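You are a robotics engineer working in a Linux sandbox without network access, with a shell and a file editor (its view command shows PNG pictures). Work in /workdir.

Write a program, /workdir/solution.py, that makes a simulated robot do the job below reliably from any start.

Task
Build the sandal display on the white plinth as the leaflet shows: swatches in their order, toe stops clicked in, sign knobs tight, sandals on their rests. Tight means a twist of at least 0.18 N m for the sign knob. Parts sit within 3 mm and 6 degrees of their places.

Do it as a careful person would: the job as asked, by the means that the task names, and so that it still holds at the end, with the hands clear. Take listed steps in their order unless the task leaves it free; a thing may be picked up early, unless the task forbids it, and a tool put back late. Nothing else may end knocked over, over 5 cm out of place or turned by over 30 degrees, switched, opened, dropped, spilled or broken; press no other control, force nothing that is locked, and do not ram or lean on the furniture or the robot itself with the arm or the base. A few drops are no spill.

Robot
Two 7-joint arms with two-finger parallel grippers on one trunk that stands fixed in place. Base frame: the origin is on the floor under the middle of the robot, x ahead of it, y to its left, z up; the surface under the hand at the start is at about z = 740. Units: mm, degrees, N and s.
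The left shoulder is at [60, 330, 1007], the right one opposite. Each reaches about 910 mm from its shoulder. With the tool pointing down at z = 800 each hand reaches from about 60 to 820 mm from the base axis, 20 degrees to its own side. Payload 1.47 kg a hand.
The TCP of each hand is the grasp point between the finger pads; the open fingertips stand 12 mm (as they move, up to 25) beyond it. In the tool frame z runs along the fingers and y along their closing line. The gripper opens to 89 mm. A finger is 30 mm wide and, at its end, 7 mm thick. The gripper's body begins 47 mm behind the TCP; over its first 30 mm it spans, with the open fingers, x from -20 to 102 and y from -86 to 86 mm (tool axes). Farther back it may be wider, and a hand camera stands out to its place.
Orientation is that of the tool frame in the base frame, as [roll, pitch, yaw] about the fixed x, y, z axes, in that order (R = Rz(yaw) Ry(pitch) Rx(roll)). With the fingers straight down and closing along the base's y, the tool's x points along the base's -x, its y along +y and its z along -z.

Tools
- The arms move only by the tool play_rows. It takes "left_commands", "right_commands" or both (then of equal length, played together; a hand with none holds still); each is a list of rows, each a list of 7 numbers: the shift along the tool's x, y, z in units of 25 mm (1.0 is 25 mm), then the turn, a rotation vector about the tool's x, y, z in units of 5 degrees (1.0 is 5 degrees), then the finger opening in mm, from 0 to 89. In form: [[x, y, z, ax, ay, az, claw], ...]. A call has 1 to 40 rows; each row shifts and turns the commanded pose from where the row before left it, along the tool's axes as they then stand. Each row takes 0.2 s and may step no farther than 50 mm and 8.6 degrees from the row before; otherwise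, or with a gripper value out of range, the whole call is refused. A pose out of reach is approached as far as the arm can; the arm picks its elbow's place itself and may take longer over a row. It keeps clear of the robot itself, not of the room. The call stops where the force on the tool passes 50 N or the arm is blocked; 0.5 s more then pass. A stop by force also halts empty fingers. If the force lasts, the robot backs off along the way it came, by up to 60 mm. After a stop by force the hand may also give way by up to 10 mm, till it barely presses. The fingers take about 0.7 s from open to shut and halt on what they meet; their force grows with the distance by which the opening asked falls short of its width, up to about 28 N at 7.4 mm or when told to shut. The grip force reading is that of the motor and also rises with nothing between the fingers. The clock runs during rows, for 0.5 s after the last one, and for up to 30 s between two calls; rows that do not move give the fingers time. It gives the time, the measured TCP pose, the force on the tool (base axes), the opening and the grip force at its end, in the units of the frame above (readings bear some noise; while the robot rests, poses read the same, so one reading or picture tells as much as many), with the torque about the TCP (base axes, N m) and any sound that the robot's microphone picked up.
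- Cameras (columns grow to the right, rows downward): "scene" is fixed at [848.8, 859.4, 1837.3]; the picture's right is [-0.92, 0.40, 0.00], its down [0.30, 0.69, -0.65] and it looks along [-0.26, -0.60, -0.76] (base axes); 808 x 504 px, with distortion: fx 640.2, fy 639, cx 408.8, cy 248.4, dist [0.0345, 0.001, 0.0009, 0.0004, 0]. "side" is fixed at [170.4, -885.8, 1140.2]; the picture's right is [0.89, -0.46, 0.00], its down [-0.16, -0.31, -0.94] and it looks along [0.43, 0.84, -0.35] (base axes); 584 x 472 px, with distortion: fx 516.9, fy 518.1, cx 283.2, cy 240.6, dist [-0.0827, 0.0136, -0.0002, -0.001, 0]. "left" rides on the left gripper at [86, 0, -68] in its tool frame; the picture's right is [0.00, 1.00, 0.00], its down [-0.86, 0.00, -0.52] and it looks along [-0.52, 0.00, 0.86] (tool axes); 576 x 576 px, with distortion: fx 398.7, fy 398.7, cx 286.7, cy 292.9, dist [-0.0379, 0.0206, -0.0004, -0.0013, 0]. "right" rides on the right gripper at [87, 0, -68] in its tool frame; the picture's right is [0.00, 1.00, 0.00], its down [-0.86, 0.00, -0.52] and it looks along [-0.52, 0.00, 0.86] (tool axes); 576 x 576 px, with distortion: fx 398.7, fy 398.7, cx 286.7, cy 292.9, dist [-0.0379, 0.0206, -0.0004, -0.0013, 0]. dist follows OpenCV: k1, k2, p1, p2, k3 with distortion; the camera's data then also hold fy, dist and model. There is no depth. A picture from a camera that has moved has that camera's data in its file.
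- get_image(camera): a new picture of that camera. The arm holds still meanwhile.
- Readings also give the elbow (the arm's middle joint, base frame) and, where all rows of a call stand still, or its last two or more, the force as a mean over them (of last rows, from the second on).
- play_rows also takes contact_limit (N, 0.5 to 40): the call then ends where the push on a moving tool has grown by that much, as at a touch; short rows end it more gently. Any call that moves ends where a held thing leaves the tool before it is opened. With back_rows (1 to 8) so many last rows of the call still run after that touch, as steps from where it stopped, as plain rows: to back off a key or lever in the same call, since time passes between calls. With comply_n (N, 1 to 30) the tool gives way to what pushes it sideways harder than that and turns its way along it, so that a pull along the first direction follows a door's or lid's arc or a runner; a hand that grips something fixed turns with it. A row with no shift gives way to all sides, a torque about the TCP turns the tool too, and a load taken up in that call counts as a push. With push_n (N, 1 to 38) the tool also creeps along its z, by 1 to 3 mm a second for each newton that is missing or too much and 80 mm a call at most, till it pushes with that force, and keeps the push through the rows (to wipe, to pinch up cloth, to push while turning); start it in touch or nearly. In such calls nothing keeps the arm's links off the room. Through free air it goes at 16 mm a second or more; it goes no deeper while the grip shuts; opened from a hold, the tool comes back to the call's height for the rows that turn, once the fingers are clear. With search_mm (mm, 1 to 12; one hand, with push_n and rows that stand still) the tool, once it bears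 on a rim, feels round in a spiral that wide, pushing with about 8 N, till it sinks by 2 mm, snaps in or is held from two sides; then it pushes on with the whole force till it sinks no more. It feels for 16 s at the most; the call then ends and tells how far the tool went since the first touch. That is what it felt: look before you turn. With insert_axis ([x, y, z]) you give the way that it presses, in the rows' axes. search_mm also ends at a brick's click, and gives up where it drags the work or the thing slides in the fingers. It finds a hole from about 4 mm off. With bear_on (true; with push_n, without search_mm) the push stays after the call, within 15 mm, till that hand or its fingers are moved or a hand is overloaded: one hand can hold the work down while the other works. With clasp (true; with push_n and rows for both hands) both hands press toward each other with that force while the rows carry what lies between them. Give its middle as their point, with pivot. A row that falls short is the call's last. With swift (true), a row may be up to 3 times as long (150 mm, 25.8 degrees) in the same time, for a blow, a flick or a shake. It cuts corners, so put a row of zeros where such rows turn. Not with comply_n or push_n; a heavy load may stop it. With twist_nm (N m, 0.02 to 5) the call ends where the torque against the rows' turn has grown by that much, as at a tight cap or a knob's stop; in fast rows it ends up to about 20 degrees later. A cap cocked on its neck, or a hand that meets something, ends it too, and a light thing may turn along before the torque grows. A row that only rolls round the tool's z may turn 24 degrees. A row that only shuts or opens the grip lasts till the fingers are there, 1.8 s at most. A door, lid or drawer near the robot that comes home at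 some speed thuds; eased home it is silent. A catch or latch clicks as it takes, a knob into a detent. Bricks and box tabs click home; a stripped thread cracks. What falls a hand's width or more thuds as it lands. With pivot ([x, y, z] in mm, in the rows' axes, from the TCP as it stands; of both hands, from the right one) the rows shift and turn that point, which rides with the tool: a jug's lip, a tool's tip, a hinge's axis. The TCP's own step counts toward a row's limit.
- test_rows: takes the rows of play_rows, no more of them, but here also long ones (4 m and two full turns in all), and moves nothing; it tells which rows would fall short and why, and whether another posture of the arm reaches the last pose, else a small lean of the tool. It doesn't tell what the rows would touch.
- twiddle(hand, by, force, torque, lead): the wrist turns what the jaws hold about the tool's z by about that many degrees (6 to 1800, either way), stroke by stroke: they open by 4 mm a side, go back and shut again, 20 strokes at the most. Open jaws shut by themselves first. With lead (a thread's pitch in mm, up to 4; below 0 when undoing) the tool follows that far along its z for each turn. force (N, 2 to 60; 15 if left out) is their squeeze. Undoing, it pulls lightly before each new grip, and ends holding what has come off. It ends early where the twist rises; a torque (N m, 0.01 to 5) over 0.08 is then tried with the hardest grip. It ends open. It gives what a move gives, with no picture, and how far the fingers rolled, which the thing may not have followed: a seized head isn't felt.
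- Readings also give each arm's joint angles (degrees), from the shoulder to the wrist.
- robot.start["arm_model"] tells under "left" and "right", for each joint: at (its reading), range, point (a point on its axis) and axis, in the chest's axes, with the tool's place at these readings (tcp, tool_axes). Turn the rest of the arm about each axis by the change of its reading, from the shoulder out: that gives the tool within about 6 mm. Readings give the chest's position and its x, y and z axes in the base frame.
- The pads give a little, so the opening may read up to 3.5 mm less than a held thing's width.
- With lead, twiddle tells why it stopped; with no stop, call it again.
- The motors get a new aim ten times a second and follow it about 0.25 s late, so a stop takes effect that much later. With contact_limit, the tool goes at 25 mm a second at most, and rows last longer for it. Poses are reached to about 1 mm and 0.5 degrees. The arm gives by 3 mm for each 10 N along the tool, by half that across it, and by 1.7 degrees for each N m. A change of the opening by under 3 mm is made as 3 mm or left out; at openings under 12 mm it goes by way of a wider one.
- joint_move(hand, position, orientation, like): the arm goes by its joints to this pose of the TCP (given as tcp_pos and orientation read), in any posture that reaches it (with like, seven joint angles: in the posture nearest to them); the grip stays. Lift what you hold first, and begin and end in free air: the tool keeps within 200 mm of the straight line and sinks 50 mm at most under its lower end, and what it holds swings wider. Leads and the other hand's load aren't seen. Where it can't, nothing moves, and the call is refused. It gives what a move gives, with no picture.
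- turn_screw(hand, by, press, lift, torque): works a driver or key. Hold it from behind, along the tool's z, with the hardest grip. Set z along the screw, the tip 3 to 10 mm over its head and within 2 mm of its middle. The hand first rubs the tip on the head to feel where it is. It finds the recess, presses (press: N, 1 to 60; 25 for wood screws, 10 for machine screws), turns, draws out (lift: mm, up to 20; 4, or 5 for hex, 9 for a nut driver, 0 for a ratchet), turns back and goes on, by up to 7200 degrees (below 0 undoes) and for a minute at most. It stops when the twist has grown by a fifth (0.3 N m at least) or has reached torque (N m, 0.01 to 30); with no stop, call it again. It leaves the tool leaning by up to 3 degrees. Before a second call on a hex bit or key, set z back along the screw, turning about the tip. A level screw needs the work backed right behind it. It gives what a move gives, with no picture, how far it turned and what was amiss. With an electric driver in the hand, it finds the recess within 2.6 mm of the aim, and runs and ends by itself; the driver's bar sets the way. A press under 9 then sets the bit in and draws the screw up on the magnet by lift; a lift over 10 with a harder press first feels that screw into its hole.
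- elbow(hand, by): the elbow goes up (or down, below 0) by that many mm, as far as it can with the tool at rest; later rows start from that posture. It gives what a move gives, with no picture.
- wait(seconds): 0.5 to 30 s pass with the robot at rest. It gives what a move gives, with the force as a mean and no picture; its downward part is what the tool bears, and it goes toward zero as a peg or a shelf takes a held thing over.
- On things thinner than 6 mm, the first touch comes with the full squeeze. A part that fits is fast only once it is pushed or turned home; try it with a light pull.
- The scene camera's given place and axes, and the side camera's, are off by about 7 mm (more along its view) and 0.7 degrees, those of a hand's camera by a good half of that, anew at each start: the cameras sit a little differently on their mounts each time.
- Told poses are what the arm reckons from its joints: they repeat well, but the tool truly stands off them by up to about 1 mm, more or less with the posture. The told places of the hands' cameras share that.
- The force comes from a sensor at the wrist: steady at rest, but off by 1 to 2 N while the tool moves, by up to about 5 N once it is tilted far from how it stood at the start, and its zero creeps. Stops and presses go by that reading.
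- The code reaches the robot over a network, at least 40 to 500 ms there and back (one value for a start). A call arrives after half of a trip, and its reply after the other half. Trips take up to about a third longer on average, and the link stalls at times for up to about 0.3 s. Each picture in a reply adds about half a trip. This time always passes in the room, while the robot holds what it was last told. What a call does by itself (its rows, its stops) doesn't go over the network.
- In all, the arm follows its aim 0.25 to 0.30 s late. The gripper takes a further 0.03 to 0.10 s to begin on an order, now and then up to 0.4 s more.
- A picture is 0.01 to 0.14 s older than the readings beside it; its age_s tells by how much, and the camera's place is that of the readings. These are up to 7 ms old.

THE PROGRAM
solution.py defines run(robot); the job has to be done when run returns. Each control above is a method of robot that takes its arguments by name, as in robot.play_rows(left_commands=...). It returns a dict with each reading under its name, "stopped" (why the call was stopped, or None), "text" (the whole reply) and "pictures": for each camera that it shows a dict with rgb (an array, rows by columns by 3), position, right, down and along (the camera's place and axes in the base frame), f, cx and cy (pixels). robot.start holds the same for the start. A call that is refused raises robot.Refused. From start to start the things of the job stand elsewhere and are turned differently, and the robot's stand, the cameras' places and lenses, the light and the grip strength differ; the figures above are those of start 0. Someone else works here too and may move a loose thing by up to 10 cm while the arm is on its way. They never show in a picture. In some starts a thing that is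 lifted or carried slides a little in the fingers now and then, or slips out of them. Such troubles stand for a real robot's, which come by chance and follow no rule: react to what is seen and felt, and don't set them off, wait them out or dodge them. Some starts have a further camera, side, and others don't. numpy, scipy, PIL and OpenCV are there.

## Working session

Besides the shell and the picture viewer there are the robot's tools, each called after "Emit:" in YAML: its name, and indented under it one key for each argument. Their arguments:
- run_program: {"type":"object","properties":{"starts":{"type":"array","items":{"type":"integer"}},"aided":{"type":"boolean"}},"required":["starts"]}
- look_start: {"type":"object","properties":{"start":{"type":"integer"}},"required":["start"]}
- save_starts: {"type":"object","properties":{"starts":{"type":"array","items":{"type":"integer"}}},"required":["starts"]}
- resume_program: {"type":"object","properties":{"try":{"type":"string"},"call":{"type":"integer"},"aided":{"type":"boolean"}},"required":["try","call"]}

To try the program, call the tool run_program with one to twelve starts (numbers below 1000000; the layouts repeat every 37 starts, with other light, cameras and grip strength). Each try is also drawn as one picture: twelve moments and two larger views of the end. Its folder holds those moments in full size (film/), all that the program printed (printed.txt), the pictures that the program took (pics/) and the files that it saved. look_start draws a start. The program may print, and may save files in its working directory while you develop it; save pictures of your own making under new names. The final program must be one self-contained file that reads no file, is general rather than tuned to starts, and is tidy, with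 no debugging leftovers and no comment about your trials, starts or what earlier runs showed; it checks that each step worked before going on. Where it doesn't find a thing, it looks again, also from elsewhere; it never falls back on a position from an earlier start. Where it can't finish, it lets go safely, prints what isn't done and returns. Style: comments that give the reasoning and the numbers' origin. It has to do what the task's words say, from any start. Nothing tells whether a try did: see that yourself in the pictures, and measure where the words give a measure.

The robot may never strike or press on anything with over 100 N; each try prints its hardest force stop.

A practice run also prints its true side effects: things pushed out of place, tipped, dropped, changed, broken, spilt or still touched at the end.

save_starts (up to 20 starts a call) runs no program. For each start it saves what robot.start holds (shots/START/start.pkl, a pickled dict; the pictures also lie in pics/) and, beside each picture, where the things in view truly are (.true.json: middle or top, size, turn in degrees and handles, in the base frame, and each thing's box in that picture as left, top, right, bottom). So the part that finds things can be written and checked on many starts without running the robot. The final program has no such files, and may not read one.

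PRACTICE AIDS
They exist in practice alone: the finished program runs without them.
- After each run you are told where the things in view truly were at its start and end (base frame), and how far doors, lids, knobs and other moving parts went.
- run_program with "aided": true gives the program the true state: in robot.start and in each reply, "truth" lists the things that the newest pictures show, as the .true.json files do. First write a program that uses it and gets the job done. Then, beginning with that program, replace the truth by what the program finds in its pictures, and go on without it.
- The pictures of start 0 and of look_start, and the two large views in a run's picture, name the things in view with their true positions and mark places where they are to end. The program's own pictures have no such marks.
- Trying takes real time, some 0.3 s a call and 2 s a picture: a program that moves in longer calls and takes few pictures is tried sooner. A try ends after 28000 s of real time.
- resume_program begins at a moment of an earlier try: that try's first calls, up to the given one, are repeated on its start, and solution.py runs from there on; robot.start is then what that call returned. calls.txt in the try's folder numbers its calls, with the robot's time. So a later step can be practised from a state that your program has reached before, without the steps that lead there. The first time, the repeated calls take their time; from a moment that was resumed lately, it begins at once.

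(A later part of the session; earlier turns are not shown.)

Emit:
run_program:
  starts: [353,347,346,351,352,341,332,345]
  aided: true

```text
start 353: the program ran to its end; ended at 1139 s after 748 calls; force stops 0; side effects: none; picture: runs/045_start353/film.png
truly, at the start (base frame, mm): yellow leather swatch middle [730.0, -68.0, 761.0], turned -163.0 degrees; black leather swatch middle [703.0, -413.0, 761.0], turned 90.0 degrees; green leather swatch middle [676.0, -301.0, 761.0], turned 157.0 degrees; red leather swatch middle [681.0, -493.0, 761.0], turned 149.0 degrees; blue leather swatch middle [739.0, -507.0, 756.0], turned -158.0 degrees; ticket holder middle [399.0, -526.0, 752.0], turned -170.0 degrees; display ticket middle [403.0, 352.0, 773.0], turned -90.0 degrees; short post middle [565.0, 355.0, 787.0], turned 90.0 degrees; shoe rest middle [514.0, 270.0, 781.0], turned -180.0 degrees; sign pole middle [620.0, 355.0, 853.0], turned 90.0 degrees; chalk two-strap sandal middle [532.0, 169.0, 774.0], turned 172.0 degrees; long post middle [565.0, -465.0, 802.0], turned 90.0 degrees; shoe rest middle [514.0, -380.0, 781.0], turned -180.0 degrees; sign pole middle [620.0, -465.0, 853.0], turned 90.0 degrees; chalk two-strap sandal middle [515.0, -275.0, 774.0], turned -180.0 degrees; display sign middle [703.0, 250.0, 777.0], turned -90.0 degrees
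truly, at the end (base frame, mm): yellow leather swatch middle [419.0, 68.0, 769.0], turned -164.0 degrees; black leather swatch middle [466.0, 68.0, 769.0], turned 51.0 degrees; green leather swatch middle [511.0, 67.0, 769.0], turned 154.0 degrees; red leather swatch middle [558.0, 68.0, 769.0], turned 142.0 degrees; blue leather swatch middle [604.0, 68.0, 769.0], turned -139.0 degrees; ticket holder middle [413.0, -169.0, 770.0], turned -90.0 degrees; display ticket middle [412.0, -169.0, 793.0], turned -90.0 degrees; short post middle [544.0, -5.0, 802.0], turned 90.0 degrees; shoe rest middle [522.0, -5.0, 839.0], turned -180.0 degrees; sign pole middle [620.0, 355.0, 853.0], turned 90.0 degrees; chalk two-strap sandal middle [532.0, 168.0, 774.0], turned 172.0 degrees; long post middle [545.0, -105.0, 816.0], turned 90.0 degrees; shoe rest middle [518.0, -329.0, 765.0], turned 175.0 degrees; sign pole middle [620.0, -465.0, 853.0], turned 90.0 degrees; chalk two-strap sandal middle [515.0, -274.0, 774.0], turned -179.0 degrees; display sign middle [703.0, 250.0, 777.0], turned -90.0 degrees
Setback: no grip brings the right shoe rest to its place.
Setback: no grip brings the right shoe rest to its place.
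Setback: the left arm did not get there: it fell short.
Setback: no grip brings the right shoe rest to its place.
Setback: no grip brings the right shoe rest to its place.
Setback: no grip brings the right shoe rest to its place.
Setback: the right arm finds no free way.
Setback: no grip brings the right shoe rest to its place.
Setback: no grip brings the right shoe rest to its place.
Setback: no grip brings the right shoe rest to its place.
Setback: no grip brings the right shoe rest to its place.
Setback: no grip brings the right shoe rest to its place.
Setback: no grip brings the right shoe rest to its place.
FAILED at 11 right shoe rest: Trouble('no grip brings the right shoe rest to its place') cpu 218 t 1138 calls 748

start 347: the program ran to its end; ended at 1872 s after 1045 calls; force stops 0; side effects: none; picture: runs/045_start347/film.png
truly, at the start (base frame, mm): yellow leather swatch middle [703.0, -95.0, 761.0], turned 90.0 degrees; black leather swatch middle [415.0, -81.0, 761.0], turned -93.0 degrees; green leather swatch middle [717.0, -218.0, 761.0], turned -8.0 degrees; red leather swatch middle [746.0, -358.0, 752.0], turned -46.0 degrees; blue leather swatch middle [467.0, -327.0, 761.0], turned 124.0 degrees; ticket holder middle [390.0, -330.0, 762.0], turned 17.0 degrees; display ticket middle [403.0, 502.0, 773.0], turned -90.0 degrees; short post middle [565.0, 505.0, 787.0], turned 90.0 degrees; shoe rest middle [514.0, 420.0, 781.0], turned -180.0 degrees; sign pole middle [620.0, 505.0, 853.0], turned 90.0 degrees; chalk two-strap sandal middle [515.0, 315.0, 774.0], turned -180.0 degrees; long post middle [565.0, -315.0, 802.0], turned 90.0 degrees; shoe rest middle [514.0, -230.0, 781.0], turned -180.0 degrees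; sign pole middle [620.0, -315.0, 853.0], turned 90.0 degrees; chalk two-strap sandal middle [513.0, -150.0, 774.0], turned 1.0 degrees; display sign middle [703.0, 400.0, 777.0], turned -90.0 degrees
truly, at the end (base frame, mm): yellow leather swatch middle [420.0, 218.0, 769.0], turned 96.0 degrees; black leather swatch middle [466.0, 219.0, 769.0], turned -99.0 degrees; green leather swatch middle [512.0, 217.0, 769.0], turned -12.0 degrees; red leather swatch middle [558.0, 219.0, 769.0], turned -45.0 degrees; blue leather swatch middle [604.0, 217.0, 769.0], turned 147.0 degrees; ticket holder middle [413.0, -20.0, 770.0], turned 90.0 degrees; display ticket middle [414.0, -20.0, 793.0], turned -90.0 degrees; short post middle [544.0, 145.0, 802.0], turned 90.0 degrees; shoe rest middle [522.0, 145.0, 839.0], turned 180.0 degrees; sign pole middle [684.0, 213.0, 867.0], turned 89.0 degrees; chalk two-strap sandal middle [539.0, 144.0, 872.0], turned 180.0 degrees; long post middle [544.0, 45.0, 817.0], turned 90.0 degrees; shoe rest middle [521.0, 45.0, 869.0], turned -180.0 degrees; sign pole middle [684.0, -23.0, 867.0], turned 88.0 degrees; chalk two-strap sandal middle [536.0, 46.0, 902.0], turned -179.0 degrees; display sign middle [685.0, 95.0, 928.0], turned -90.0 degrees
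The left sign knob is tight, at 0.26 N m after 6.1 turns.
The right sign knob is tight, at 0.24 N m after 6.1 turns.
DONE cpu 162 t 1871 calls 1045

start 346: the program ran to its end; ended at 1987 s after 1289 calls; force stops 0; side effects: none; picture: runs/045_start346/film.png
truly, at the start (base frame, mm): yellow leather swatch middle [706.0, -378.0, 753.0], turned 178.0 degrees; black leather swatch middle [761.0, -240.0, 761.0], turned -173.0 degrees; green leather swatch middle [797.0, -184.0, 756.0], turned 173.0 degrees; red leather swatch middle [819.0, -346.0, 753.0], turned -92.0 degrees; blue leather swatch middle [718.0, -95.0, 761.0], turned 114.0 degrees; ticket holder middle [443.0, -296.0, 762.0], turned 29.0 degrees; display ticket middle [453.0, 502.0, 773.0], turned -90.0 degrees; short post middle [615.0, 505.0, 787.0], turned 90.0 degrees; shoe rest middle [564.0, 420.0, 781.0], turned -180.0 degrees; sign pole middle [670.0, 505.0, 853.0], turned 90.0 degrees; chalk two-strap sandal middle [565.0, 316.0, 774.0], turned -180.0 degrees; long post middle [615.0, -315.0, 802.0], turned 90.0 degrees; shoe rest middle [564.0, -230.0, 781.0], turned -180.0 degrees; sign pole middle [670.0, -315.0, 853.0], turned 90.0 degrees; chalk two-strap sandal middle [565.0, -125.0, 774.0], turned -180.0 degrees; display sign middle [753.0, 400.0, 777.0], turned -90.0 degrees
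truly, at the end (base frame, mm): yellow leather swatch middle [471.0, 218.0, 769.0], turned -159.0 degrees; black leather swatch middle [516.0, 218.0, 769.0], turned -170.0 degrees; green leather swatch middle [563.0, 218.0, 769.0], turned -97.0 degrees; red leather swatch middle [609.0, 218.0, 769.0], turned -109.0 degrees; blue leather swatch middle [655.0, 218.0, 769.0], turned 123.0 degrees; ticket holder middle [463.0, -19.0, 770.0], turned 90.0 degrees; display ticket middle [463.0, -19.0, 793.0], turned -90.0 degrees; short post middle [594.0, 145.0, 802.0], turned 90.0 degrees; shoe rest middle [572.0, 145.0, 839.0], turned 180.0 degrees; sign pole middle [734.0, 213.0, 867.0], turned 88.0 degrees; chalk two-strap sandal middle [588.0, 146.0, 872.0], turned 179.0 degrees; long post middle [594.0, 45.0, 817.0], turned 90.0 degrees; shoe rest middle [571.0, 45.0, 869.0], turned -180.0 degrees; sign pole middle [734.0, -23.0, 867.0], turned 178.0 degrees; chalk two-strap sandal middle [588.0, 46.0, 902.0], turned -179.0 degrees; display sign middle [734.0, 96.0, 928.0], turned 90.0 degrees
The left sign knob is tight, at 0.27 N m after 6.1 turns.
The right sign knob is tight, at 0.24 N m after 6.1 turns.
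DONE cpu 229 t 1987 calls 1289

start 351: the program ran to its end; ended at 1940 s after 1030 calls; force stops 0; side effects: none; picture: runs/045_start351/film.png
truly, at the start (base frame, mm): yellow leather swatch middle [526.0, -475.0, 753.0], turned -176.0 degrees; black leather swatch middle [696.0, -324.0, 761.0], turned -134.0 degrees; green leather swatch middle [676.0, -253.0, 761.0], turned 102.0 degrees; red leather swatch middle [677.0, -390.0, 761.0], turned -105.0 degrees; blue leather swatch middle [749.0, -248.0, 752.0], turned 0.0 degrees; ticket holder middle [373.0, -459.0, 753.0], turned -29.0 degrees; display ticket middle [403.0, 402.0, 773.0], turned -90.0 degrees; short post middle [565.0, 405.0, 787.0], turned 90.0 degrees; shoe rest middle [514.0, 320.0, 781.0], turned -180.0 degrees; sign pole middle [620.0, 405.0, 853.0], turned 90.0 degrees; chalk two-strap sandal middle [515.0, 216.0, 774.0], turned -180.0 degrees; long post middle [565.0, -415.0, 802.0], turned 90.0 degrees; shoe rest middle [514.0, -330.0, 781.0], turned -180.0 degrees; sign pole middle [620.0, -415.0, 853.0], turned 90.0 degrees; chalk two-strap sandal middle [488.0, -235.0, 774.0], turned 3.0 degrees; display sign middle [752.0, 353.0, 776.0], turned 129.0 degrees
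truly, at the end (base frame, mm): yellow leather swatch middle [421.0, 117.0, 769.0], turned 78.0 degrees; black leather swatch middle [466.0, 117.0, 769.0], turned -139.0 degrees; green leather swatch middle [512.0, 117.0, 769.0], turned 108.0 degrees; red leather swatch middle [558.0, 117.0, 769.0], turned -100.0 degrees; blue leather swatch middle [604.0, 117.0, 769.0], turned 3.0 degrees; ticket holder middle [414.0, -119.0, 770.0], turned -90.0 degrees; display ticket middle [414.0, -118.0, 793.0], turned -90.0 degrees; short post middle [544.0, 45.0, 802.0], turned 90.0 degrees; shoe rest middle [522.0, 46.0, 839.0], turned -180.0 degrees; sign pole middle [684.0, 113.0, 867.0], turned 88.0 degrees; chalk two-strap sandal middle [539.0, 46.0, 872.0], turned 180.0 degrees; long post middle [544.0, -55.0, 817.0], turned 90.0 degrees; shoe rest middle [521.0, -56.0, 869.0], turned 180.0 degrees; sign pole middle [684.0, -123.0, 867.0], turned 87.0 degrees; chalk two-strap sandal middle [536.0, -57.0, 902.0], turned -179.0 degrees; display sign middle [685.0, -5.0, 928.0], turned 90.0 degrees
Setback: the right shoe rest did not come along.
The left sign knob is tight, at 0.27 N m after 6.1 turns.
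The right sign knob is tight, at 0.26 N m after 6.3 turns.
Setback: the left sandal is not where it was.
DONE cpu 207 t 1939 calls 1030

start 352: the program ran to its end; ended at 1736 s after 1080 calls; force stops 0; side effects: none; picture: runs/045_start352/film.png
truly, at the start (base frame, mm): yellow leather swatch middle [753.0, -295.0, 761.0], turned 90.0 degrees; black leather swatch middle [709.0, -558.0, 752.0], turned 0.0 degrees; green leather swatch middle [708.0, -322.0, 761.0], turned 4.0 degrees; red leather swatch middle [783.0, -532.0, 761.0], turned -121.0 degrees; blue leather swatch middle [753.0, -407.0, 761.0], turned 90.0 degrees; ticket holder middle [490.0, -500.0, 762.0], turned 113.0 degrees; display ticket middle [453.0, 302.0, 773.0], turned -90.0 degrees; short post middle [615.0, 305.0, 787.0], turned 90.0 degrees; shoe rest middle [564.0, 220.0, 781.0], turned -180.0 degrees; sign pole middle [670.0, 305.0, 853.0], turned 90.0 degrees; chalk two-strap sandal middle [565.0, 116.0, 774.0], turned -180.0 degrees; long post middle [615.0, -515.0, 802.0], turned 90.0 degrees; shoe rest middle [564.0, -430.0, 781.0], turned -180.0 degrees; sign pole middle [670.0, -515.0, 853.0], turned 90.0 degrees; chalk two-strap sandal middle [565.0, -325.0, 774.0], turned -180.0 degrees; display sign middle [753.0, 200.0, 777.0], turned -90.0 degrees
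truly, at the end (base frame, mm): yellow leather swatch middle [470.0, 18.0, 769.0], turned 96.0 degrees; black leather swatch middle [516.0, 19.0, 769.0], turned 113.0 degrees; green leather swatch middle [562.0, 19.0, 769.0], turned -1.0 degrees; red leather swatch middle [609.0, 19.0, 769.0], turned -117.0 degrees; blue leather swatch middle [654.0, 18.0, 769.0], turned 94.0 degrees; ticket holder middle [463.0, -219.0, 770.0], turned 90.0 degrees; display ticket middle [464.0, -219.0, 793.0], turned -90.0 degrees; short post middle [594.0, -55.0, 802.0], turned 90.0 degrees; shoe rest middle [572.0, -55.0, 839.0], turned -180.0 degrees; sign pole middle [734.0, 13.0, 867.0], turned 88.0 degrees; chalk two-strap sandal middle [588.0, -55.0, 872.0], turned 179.0 degrees; long post middle [594.0, -154.0, 817.0], turned 90.0 degrees; shoe rest middle [571.0, -154.0, 869.0], turned -180.0 degrees; sign pole middle [734.0, -222.0, 867.0], turned 88.0 degrees; chalk two-strap sandal middle [587.0, -153.0, 902.0], turned -179.0 degrees; display sign middle [734.0, -104.0, 928.0], turned -90.0 degrees
The left sign knob is tight, at 0.25 N m after 6.1 turns.
The right sign knob is tight, at 0.27 N m after 6.1 turns.
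DONE cpu 174 t 1736 calls 1080

start 341: the program ran to its end; ended at 1549 s after 951 calls; force stops 0; side effects: none; picture: runs/045_start341/film.png
truly, at the start (base frame, mm): yellow leather swatch middle [612.0, -91.0, 761.0], turned 21.0 degrees; black leather swatch middle [698.0, -265.0, 752.0], turned -13.0 degrees; green leather swatch middle [629.0, -317.0, 761.0], turned -100.0 degrees; red leather swatch middle [657.0, -79.0, 761.0], turned -99.0 degrees; blue leather swatch middle [653.0, -207.0, 761.0], turned 90.0 degrees; ticket holder middle [407.0, -309.0, 762.0], turned 179.0 degrees; display ticket middle [353.0, 502.0, 773.0], turned -90.0 degrees; short post middle [515.0, 505.0, 787.0], turned 90.0 degrees; shoe rest middle [464.0, 420.0, 781.0], turned -180.0 degrees; sign pole middle [570.0, 505.0, 853.0], turned 90.0 degrees; chalk two-strap sandal middle [493.0, 307.0, 774.0], turned -4.0 degrees; long post middle [515.0, -315.0, 802.0], turned 90.0 degrees; shoe rest middle [464.0, -230.0, 781.0], turned -180.0 degrees; sign pole middle [570.0, -315.0, 853.0], turned 90.0 degrees; chalk two-strap sandal middle [465.0, -125.0, 774.0], turned -180.0 degrees; display sign middle [653.0, 400.0, 777.0], turned -90.0 degrees
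truly, at the end (base frame, mm): yellow leather swatch middle [370.0, 218.0, 769.0], turned 28.0 degrees; black leather swatch middle [416.0, 218.0, 769.0], turned -20.0 degrees; green leather swatch middle [462.0, 218.0, 769.0], turned -110.0 degrees; red leather swatch middle [508.0, 218.0, 769.0], turned -54.0 degrees; blue leather swatch middle [555.0, 219.0, 769.0], turned 96.0 degrees; ticket holder middle [364.0, -18.0, 770.0], turned 90.0 degrees; display ticket middle [364.0, -18.0, 793.0], turned -90.0 degrees; short post middle [494.0, 145.0, 802.0], turned 90.0 degrees; shoe rest middle [472.0, 146.0, 839.0], turned -180.0 degrees; sign pole middle [634.0, 213.0, 867.0], turned 88.0 degrees; chalk two-strap sandal middle [488.0, 147.0, 872.0], turned 179.0 degrees; long post middle [494.0, 45.0, 817.0], turned 90.0 degrees; shoe rest middle [471.0, 45.0, 869.0], turned 180.0 degrees; sign pole middle [634.0, -23.0, 867.0], turned 88.0 degrees; chalk two-strap sandal middle [487.0, 46.0, 902.0], turned -179.0 degrees; display sign middle [634.0, 95.0, 928.0], turned -90.0 degrees
The left sign knob is tight, at 0.24 N m after 6.1 turns.
The right sign knob is tight, at 0.25 N m after 6.2 turns.
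DONE cpu 157 t 1548 calls 951

start 332: the program ran to its end; ended at 1586 s after 1012 calls; force stops 0; side effects: none; picture: runs/045_start332/film.png
truly, at the start (base frame, mm): yellow leather swatch middle [722.0, -283.0, 761.0], turned -52.0 degrees; black leather swatch middle [549.0, -559.0, 752.0], turned -23.0 degrees; green leather swatch middle [718.0, -363.0, 761.0], turned 104.0 degrees; red leather swatch middle [698.0, -490.0, 761.0], turned -58.0 degrees; blue leather swatch middle [676.0, -367.0, 761.0], turned 176.0 degrees; ticket holder middle [359.0, -521.0, 753.0], turned -96.0 degrees; display ticket middle [403.0, 302.0, 773.0], turned -90.0 degrees; short post middle [565.0, 305.0, 787.0], turned 90.0 degrees; shoe rest middle [483.0, 225.0, 773.0], turned 174.0 degrees; sign pole middle [620.0, 305.0, 853.0], turned 90.0 degrees; chalk two-strap sandal middle [515.0, 116.0, 774.0], turned -180.0 degrees; long post middle [565.0, -515.0, 802.0], turned 90.0 degrees; shoe rest middle [514.0, -430.0, 781.0], turned -180.0 degrees; sign pole middle [620.0, -515.0, 853.0], turned 90.0 degrees; chalk two-strap sandal middle [515.0, -325.0, 774.0], turned -180.0 degrees; display sign middle [703.0, 200.0, 777.0], turned -90.0 degrees
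truly, at the end (base frame, mm): yellow leather swatch middle [420.0, 17.0, 769.0], turned -38.0 degrees; black leather swatch middle [466.0, 18.0, 769.0], turned 7.0 degrees; green leather swatch middle [512.0, 18.0, 769.0], turned 108.0 degrees; red leather swatch middle [558.0, 19.0, 769.0], turned -53.0 degrees; blue leather swatch middle [604.0, 18.0, 769.0], turned 177.0 degrees; ticket holder middle [413.0, -218.0, 770.0], turned -90.0 degrees; display ticket middle [413.0, -218.0, 793.0], turned -90.0 degrees; short post middle [544.0, -55.0, 802.0], turned 90.0 degrees; shoe rest middle [522.0, -55.0, 839.0], turned -180.0 degrees; sign pole middle [684.0, 13.0, 867.0], turned 87.0 degrees; chalk two-strap sandal middle [538.0, -54.0, 872.0], turned 179.0 degrees; long post middle [544.0, -155.0, 817.0], turned 90.0 degrees; shoe rest middle [521.0, -155.0, 869.0], turned 180.0 degrees; sign pole middle [684.0, -223.0, 867.0], turned 88.0 degrees; chalk two-strap sandal middle [538.0, -157.0, 902.0], turned -180.0 degrees; display sign middle [684.0, -104.0, 928.0], turned -90.0 degrees
Setback: the left shoe rest is not where it was.
The left sign knob is tight, at 0.25 N m after 6.4 turns.
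The right sign knob is tight, at 0.24 N m after 6.1 turns.
DONE cpu 156 t 1586 calls 1012

start 345: the program ran to its end; ended at 1529 s after 867 calls; force stops 0; side effects: none; picture: runs/045_start345/film.png
truly, at the start (base frame, mm): yellow leather swatch middle [568.0, -431.0, 761.0], turned 11.0 degrees; black leather swatch middle [621.0, -264.0, 761.0], turned 0.0 degrees; green leather swatch middle [560.0, -259.0, 761.0], turned 73.0 degrees; red leather swatch middle [648.0, -322.0, 756.0], turned -174.0 degrees; blue leather swatch middle [632.0, -422.0, 761.0], turned -156.0 degrees; ticket holder middle [302.0, -410.0, 762.0], turned -90.0 degrees; display ticket middle [303.0, 402.0, 773.0], turned -90.0 degrees; short post middle [465.0, 405.0, 787.0], turned 90.0 degrees; shoe rest middle [414.0, 320.0, 781.0], turned -180.0 degrees; sign pole middle [520.0, 405.0, 853.0], turned 90.0 degrees; chalk two-strap sandal middle [381.0, 211.0, 774.0], turned 171.0 degrees; long post middle [465.0, -415.0, 802.0], turned 90.0 degrees; shoe rest middle [414.0, -330.0, 781.0], turned -180.0 degrees; sign pole middle [520.0, -415.0, 853.0], turned 90.0 degrees; chalk two-strap sandal middle [415.0, -225.0, 774.0], turned -180.0 degrees; display sign middle [603.0, 300.0, 777.0], turned -90.0 degrees
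truly, at the end (base frame, mm): yellow leather swatch middle [320.0, 119.0, 769.0], turned -3.0 degrees; black leather swatch middle [367.0, 119.0, 769.0], turned -4.0 degrees; green leather swatch middle [412.0, 118.0, 769.0], turned 81.0 degrees; red leather swatch middle [458.0, 118.0, 769.0], turned 58.0 degrees; blue leather swatch middle [504.0, 118.0, 769.0], turned -152.0 degrees; ticket holder middle [313.0, -119.0, 770.0], turned -90.0 degrees; display ticket middle [314.0, -119.0, 793.0], turned -90.0 degrees; short post middle [444.0, 45.0, 802.0], turned 90.0 degrees; shoe rest middle [422.0, 45.0, 839.0], turned -180.0 degrees; sign pole middle [584.0, 114.0, 867.0], turned 88.0 degrees; chalk two-strap sandal middle [438.0, 44.0, 872.0], turned 180.0 degrees; long post middle [444.0, -55.0, 817.0], turned 90.0 degrees; shoe rest middle [421.0, -54.0, 869.0], turned -180.0 degrees; sign pole middle [584.0, -123.0, 867.0], turned 87.0 degrees; chalk two-strap sandal middle [436.0, -53.0, 902.0], turned -179.0 degrees; display sign middle [585.0, -4.0, 928.0], turned -90.0 degrees
The left sign knob is tight, at 0.25 N m after 6.1 turns.
The right sign knob is tight, at 0.25 N m after 6.1 turns.
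DONE cpu 179 t 1529 calls 867
```

```bash
cd /workdir; awk '{print $3}' /tmp/mon.log | uniq -c; sort -k4 -n /tmp/mon.log | head -3; for r in runs/045_*; do echo "== $r"; grep -E "sight (left|right)|miss (left|right) sandal [0-9]\.|gripped .* sandal" $r/log.txt | sed 's/\[array.*//' | cut -c1-170; done
```

```text
      1 993:
bash: line 993: setsid: command not found
== runs/045_start332
 958 1509 gripped left sandal 49.6 51 {err [-0.3 -0.8  0.1] tilt 1/0 yaw 0/-180}
 968 1520 miss left sandal 0.8 0.0 0.7 {err [ 0.5 -0.4 -0. ] tilt 15/16 yaw -0/179}
 977 1538 sight left shoe rest 0.68 [0.8 0.1 0.4] [ 0.3 -0.3 -0. ] {err [ 1.3 -0.4  0.7] tilt 5/6 yaw 0/180} 
 977 1538 sight left sandal 0.62 [ 0.4 -0.2 -0.5] [ 0.1 -0.3  0.2] {err [ 0.7 -0.6 -0.5] tilt 15/16 yaw -0/179} 
 977 1538 miss left sandal 1.0 -0.8 0.7 {err [ 0.7 -0.6 -0.5] tilt 15/16 yaw -0/179}
 991 1556 gripped right sandal 49.6 51 {err [ 0.  -0.1 -0.3] tilt 1/0 yaw -0/-180}
1000 1566 miss right sandal 1.1 -0.0 0.6 {err [-0.2 -0.1 -0.1] tilt 15/15 yaw -0/-180}
1007 1578 sight right shoe rest 0.67 [ 0.5 -0.8  0.5] [-0.8 -0.6 -0.4] {err [ 0.9 -0.9  0.8] tilt 5/5 yaw -0/180} 
1007 1578 sight right sandal 0.64 [ 0.3 -0.3 -0.2] [-0.7 -0.4 -0.2] {err [-0.1 -0.  -0.4] tilt 15/15 yaw -0/-180} 
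1007 1578 miss right sandal 1.5 -0.7 0.7 {err [-0.1 -0.  -0.4] tilt 15/15 yaw -0/-180}
== runs/045_start341
 817 1355 gripped left sandal 49.6 51 {err [-1.   0.  -0.2] tilt 1/0 yaw 177/-4}
 831 1375 miss left sandal 2.8 0.1 0.8 {err [-0.5 -0.2 -0.8] tilt 15/15 yaw 1/-180}
 840 1391 gripped left sandal 49.6 51 {err [-0.3  0.2 -0.6] tilt 15/15 yaw 1/-180}
 852 1404 miss left sandal 2.1 0.1 0.8 {err [-0.1  0.3  0.1] tilt 15/15 yaw 0/180}
 860 1415 gripped left sandal 49.3 51 {err [0.1 0.4 0.3] tilt 15/15 yaw 0/180}
 872 1428 miss left sandal 1.0 0.1 0.9 {err [0.7 0.5 0.1] tilt 15/15 yaw -1/179}
 879 1440 sight left shoe rest 0.72 [-0.1 -0.5 -0.3] [-0.2 -0.  -0. ] {err [ 0.6 -0.1  0.2] tilt 5/5 yaw 0/180} 
 879 1440 sight left sandal 0.63 [-0.3 -0.4 -0.8] [-0.3 -0.2  0.2] {err [ 0.3  0.2 -0.7] tilt 15/15 yaw -0/179} 
 879 1440 miss left sandal 1.0 -0.5 0.6 {err [ 0.3  0.2 -0.7] tilt 15/15 yaw -0/179}
 896 1465 gripped right sandal 49.3 51 {err [-0.1  0.5  0.1] tilt 1/0 yaw -0/-180}
 906 1478 miss right sandal 1.0 -0.0 0.8 {err [ 1.   0.9 -0. ] tilt 15/15 yaw 1/-179}
 913 1490 sight right shoe rest 0.71 [0.4 0.  0.5] [-0.1 -0.5 -0. ] {err [1.2 0.1 0.8] tilt 5/5 yaw -0/-180} 
 913 1490 sight right sandal 0.64 [-0.  -0.1 -0.2] [ 0.  -0.3 -0.1] {err [ 0.9  0.8 -0.2] tilt 15/15 yaw 1/-179} 
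 913 1490 miss right sandal 1.1 -0.7 1.0 {err [ 0.9  0.8 -0.2] tilt 15/15 yaw 1/-179}
== runs/045_start345
 808 1436 gripped left sandal 49.6 51 {err [ 0.3 -0.5  0.1] tilt 1/0 yaw -9/171}
 820 1452 miss left sandal 0.7 0.2 0.4 {err [0.6 0.1 0.3] tilt 15/15 yaw -0/180}
 827 1466 sight left shoe rest 0.7 [ 0.2 -0.   0.5] [-0.3 -1.  -0.2] {err [0.8 0.4 1. ] tilt 5/5 yaw 0/-180} 
 827 1466 sight left sandal 0.64 [-0.3 -0.3 -0.5] [-0.5 -0.5  0.1] {err [ 0.1  0.1 -0.2] tilt 15/15 yaw 0/180} 
 827 1466 miss left sandal 1.3 -0.7 0.6 {err [ 0.1  0.1 -0.2] tilt 15/15 yaw 0/180}
 843 1491 gripped right sandal 49.6 51 {err [-0.3  0.2  0.1] tilt 1/0 yaw -0/-180}
 855 1506 miss right sandal 1.4 -0.1 0.7 {err [0.4 0.4 0.1] tilt 15/15 yaw 0/-179}
 862 1520 sight right shoe rest 0.7 [ 0.3 -0.   0. ] [-0.6 -0.2  0. ] {err [ 0.6 -0.   0.7] tilt 5/5 yaw 0/-180} 
 862 1520 sight right sandal 0.66 [-0.  -0.2 -0.7] [-0.4 -0.3 -0.2] {err [ 0.3  0.4 -0.7] tilt 15/15 yaw 0/-179} 
 862 1520 miss right sandal 1.3 -0.9 0.5 {err [ 0.3  0.4 -0.7] tilt 15/15 yaw 0/-179}
== runs/045_start346
1231 1904 gripped left sandal 50.8 51 {err [-0.5 -0.1  0.7] tilt 1/0 yaw 0/-180}
1243 1918 miss left sandal 0.8 0.0 0.8 {err [-0.1  0.5  0.6] tilt 15/15 yaw -0/179}
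1250 1930 sight left shoe rest 0.66 [-0.2 -0.2  0.6] [ 0.9 -0.4  0.2] {err [0.6 1.  1.5] tilt 5/5 yaw 0/-180} 
1250 1930 sight left sandal 0.66 [-0.2 -0.  -0.2] [ 0.1 -0.4  0.2] {err [-0.5  0.4  0.3] tilt 15/15 yaw -0/179} 
1250 1930 miss left sandal 1.2 -0.8 1.1 {err [-0.5  0.4  0.3] tilt 15/15 yaw -0/179}
1267 1954 gripped right sandal 50.4 51 {err [-0.4 -0.1  0.4] tilt 1/0 yaw -0/-180}
1276 1965 miss right sandal 1.2 -0.0 0.4 {err [0.1 0.8 0.7] tilt 15/15 yaw 0/-179}
1283 1978 sight right shoe rest 0.62 [ 0.3 -0.5  0. ] [ 0.1 -0.3  0. ] {err [1.  0.2 1.1] tilt 5/5 yaw 0/-180} 
1283 1978 sight right sandal 0.69 [ 0.1  0.1 -0.6] [ 0.7 -0.4  0.1] {err [0.  0.6 0.1] tilt 15/15 yaw 0/-179} 
1283 1978 miss right sandal 1.4 -0.6 0.7 {err [0.  0.6 0.1] tilt 15/15 yaw 0/-179}
== runs/045_start347
 980 1759 gripped left sandal 49.8 51 {err [-1.3  1.1 -0.8] tilt 2/0 yaw 1/180}
 990 1772 miss left sandal 1.5 0.0 0.8 {err [-0.2  0.5  0.1] tilt 15/16 yaw 0/180}
 997 1786 sight left shoe rest 0.69 [ 0.  -0.5 -0.6] [ 0.6  0.  -0.2] {err [ 0.6  0.1 -0.1] tilt 5/6 yaw 0/180} 
 997 1786 sight left sandal 0.59 [ 0.1 -0.5 -0.9] [ 0.5 -0.3  0.1] {err [-0.3 -0.3 -0.9] tilt 15/16 yaw 0/180} 
 997 1786 miss left sandal 1.3 -0.3 0.5 {err [-0.3 -0.3 -0.9] tilt 15/16 yaw 0/180}
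1015 1815 gripped right sandal 49.8 51 {err [-0.   0.4 -0.4] tilt 0/0 yaw -179/1}
1030 1839 miss right sandal 0.6 -0.4 0.9 {err [ 0.6  0.2 -0.2] tilt 15/15 yaw 1/-179}
1039 1860 sight right shoe rest 0.65 [ 0.5 -0.2  0.4] [ 0.2 -0.2 -0.1] {err [1.3 0.2 0.9] tilt 5/5 yaw -0/-180} 
1039 1860 sight right sandal 0.68 [ 0.1  0.5 -0.4] [ 0.2  0.1 -0.1] {err [ 0.8  0.7 -0.7] tilt 15/15 yaw 1/-179} 
1039 1860 miss right sandal 1.6 -1.2 1.0 {err [ 0.8  0.7 -0.7] tilt 15/15 yaw 1/-179}
== runs/045_start351
 966 1826 gripped left sandal 50.2 51 {err [ 0.2 -1.2 -0.8] tilt 1/0 yaw -0/179}
 978 1844 miss left sandal 1.4 0.1 0.7 {err [ 0.2 -1.5 -0.6] tilt 15/15 yaw 0/180}
 985 1858 sight left shoe rest 0.67 [0.5 0.  0.6] [ 0.2 -0.3  0.1] {err [ 0.9 -0.2  0.2] tilt 5/5 yaw 0/-180} 
 985 1858 sight left sandal 0.57 [0.4 0.1 0.4] [ 0.1 -0.2  0.1] {err [ 0.5 -1.4 -0.2] tilt 15/15 yaw 0/180} 
 985 1858 miss left sandal 1.6 -0.0 0.9 {err [ 0.5 -1.4 -0.2] tilt 15/15 yaw 0/180}
1001 1885 gripped right sandal 50.2 51 {err [-0.8 -0.3 -0.7] tilt 1/0 yaw -177/3}
1015 1907 miss right sandal 1.5 -0.3 0.5 {err [ 0.8 -0.9 -0.9] tilt 15/15 yaw 0/-179}
1024 1929 sight right shoe rest 0.67 [ 0.6 -0.4  0.4] [-0.4 -0.  -0.3] {err [ 1.2 -0.3  0.3] tilt 5/5 yaw -0/180} 
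1024 1929 sight right sandal 0.67 [-0.2  0.  -0.4] [-0.4 -0.  -0.2] {err [ 0.5 -0.7 -1.3] tilt 15/15 yaw 0/-179} 
1024 1929 miss right sandal 1.9 -1.2 0.5 {err [ 0.5 -0.7 -1.3] tilt 15/15 yaw 0/-179}
== runs/045_start352
1011 1632 gripped left sandal 50.0 51 {err [0.3 0.1 0.1] tilt 1/0 yaw 0/-180}
1023 1647 miss left sandal 0.5 0.1 0.7 {err [ 0.7 -0.2  0.4] tilt 15/15 yaw -0/179}
1030 1660 sight left shoe rest 0.72 [ 0.1 -0.1 -0.1] [ 0.  -0.2 -0.1] {err [1.1 0.4 0.6] tilt 5/5 yaw 0/180} 
1030 1660 sight left sandal 0.63 [ 0.3 -0.4 -0.7] [-0.1 -0.2  0.3] {err [ 0.9 -0.6 -0.2] tilt 15/15 yaw -0/179} 
1030 1660 miss left sandal 1.1 -0.5 0.5 {err [ 0.9 -0.6 -0.2] tilt 15/15 yaw -0/179}
1047 1686 gripped right sandal 50.0 51 {err [-0.1  0.2 -0.1] tilt 1/0 yaw -0/-180}
1056 1698 miss right sandal 1.4 -0.0 0.9 {err [ 0.3 -0.1 -0. ] tilt 15/15 yaw 1/-179}
1063 1710 sight right shoe rest 0.64 [ 0.  -0.3  0.5] [-1.2 -0.2 -0.3] {err [0.9 0.3 0.9] tilt 5/5 yaw -0/-180} 
1063 1710 sight right sandal 0.66 [ 0.6  0.3 -0.2] [-0.7 -0.4 -0.1] {err [ 0.7  0.6 -0.3] tilt 15/15 yaw 1/-179} 
1063 1710 miss right sandal 1.7 -0.8 1.0 {err [ 0.7  0.6 -0.3] tilt 15/15 yaw 1/-179}
== runs/045_start353
```

```bash
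cd /workdir; sed -n '/===== 11/,$p' runs/045_start353/log.txt | cut -c1-210 | awk '!s[substr($0,11)]++' | head -90
```

```text
 688 1067 ===== 11 right shoe rest
 688 1067 miss right shoe rest 246.6 -104.0 146.7 {err [1.6 0.4 0.7] tilt 145/147 yaw -6/175}
 688 1067 meeting offers 0
 694 1075 examine right sandal [('right sandal', 0.8, 0)]
 694 1075 located right sandal (array([ -30.7, -218.9,   13.3]), 0.3, 0.8, '{err [ 0.2 -0.1 -0.2] tilt 0/0 yaw 1/-179}')
 694 1075 TROUBLE no grip brings the right shoe rest to its place
 700 1081 examine right sandal [('right sandal', 0.74, 1)]
 700 1081 located right sandal (array([ -30.3, -218.9,   13.4]), 0.8, 0.7, '{err [ 0.7 -0.2 -0.2] tilt 1/0 yaw 1/-179}')
 706 1087 plinth 0.81 [-0.2 -0.5 -0. ] 0.02
 712 1095 examine right shoe rest [('right shoe rest', 0.5, 147), ('right shoe rest', 0.48, 147), ('right shoe rest', 0.32, 11), ('right shoe rest', 0.27, 10), ('right shoe rest', 0.26, 10)]
 712 1095 doubles [196.  55.]
 712 1095 located right shoe rest (array([ -26.8, -274. ,    0.6]), 147.3, -5.1, '{err [ 1.7 -0.   0.2] tilt 147/147 yaw -5/175}')
 712 1095 miss right shoe rest 247.2 -104.4 148.9 {err [ 1.7 -0.   0.2] tilt 147/147 yaw -5/175}
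 718 1103 examine right sandal [('right sandal', 0.79, 1)]
 718 1103 located right sandal (array([ -30.5, -218.9,   13.2]), 1.1, 0.8, '{err [ 0.5 -0.1 -0.4] tilt 1/0 yaw 1/-179}')
 724 1110 examine right sandal [('right sandal', 0.79, 0)]
 724 1110 located right sandal (array([ -30.5, -218.8,   13.5]), 0.3, 0.7, '{err [ 0.4 -0.1  0. ] tilt 0/0 yaw 1/-179}')
 730 1116 plinth 0.79 [-0.2 -0.8 -0. ] 0.01
 736 1123 examine right shoe rest [('right shoe rest', 0.5, 147), ('right shoe rest', 0.48, 147), ('right shoe rest', 0.34, 11), ('right shoe rest', 0.3, 11), ('right shoe rest', 0.26, 10)]
 736 1123 doubles [201.  43.]
 736 1123 located right shoe rest (array([ -26.5, -274.2,    0.7]), 147.3, -5.1, '{err [ 2.  -0.2  0.2] tilt 147/147 yaw -5/175}')
 736 1123 miss right shoe rest 247.3 -104.4 148.9 {err [ 2.  -0.2  0.2] tilt 147/147 yaw -5/175}
 742 1132 examine right sandal [('right sandal', 0.78, 2)]
 742 1132 located right sandal (array([ -30.7, -219.3,   13.1]), 1.6, 0.8, '{err [ 0.3 -0.4 -0.5] tilt 2/0 yaw 1/-179}')
 748 1138 located right sandal (array([ -30.4, -219. ,   13.6]), 0.3, 0.7, '{err [ 0.6 -0.3  0.1] tilt 0/0 yaw 1/-179}')
 748 1138 Traceback (most recent call last):
  File "solution.py", line 3170, in run
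    work()
  File "solution.py", line 2852, in set_rest
    self.bring(self.rests[side], self.rest_place(side))
    ~~~~~~~~~~^^^^^^^^^^^^^^^^^^^^^^^^^^^^^^^^^^^^^^^^^
  File "solution.py", line 2697, in bring
    aside.append(self.lay_aside(part))
                 ~~~~~~~~~~~~~~^^^^^^
  File "solution.py", line 2684, in lay_aside
    raise Trouble(f'no grip brings the {part.name} to its place')
<run_path>.Trouble: no grip brings the right shoe rest to its place
```

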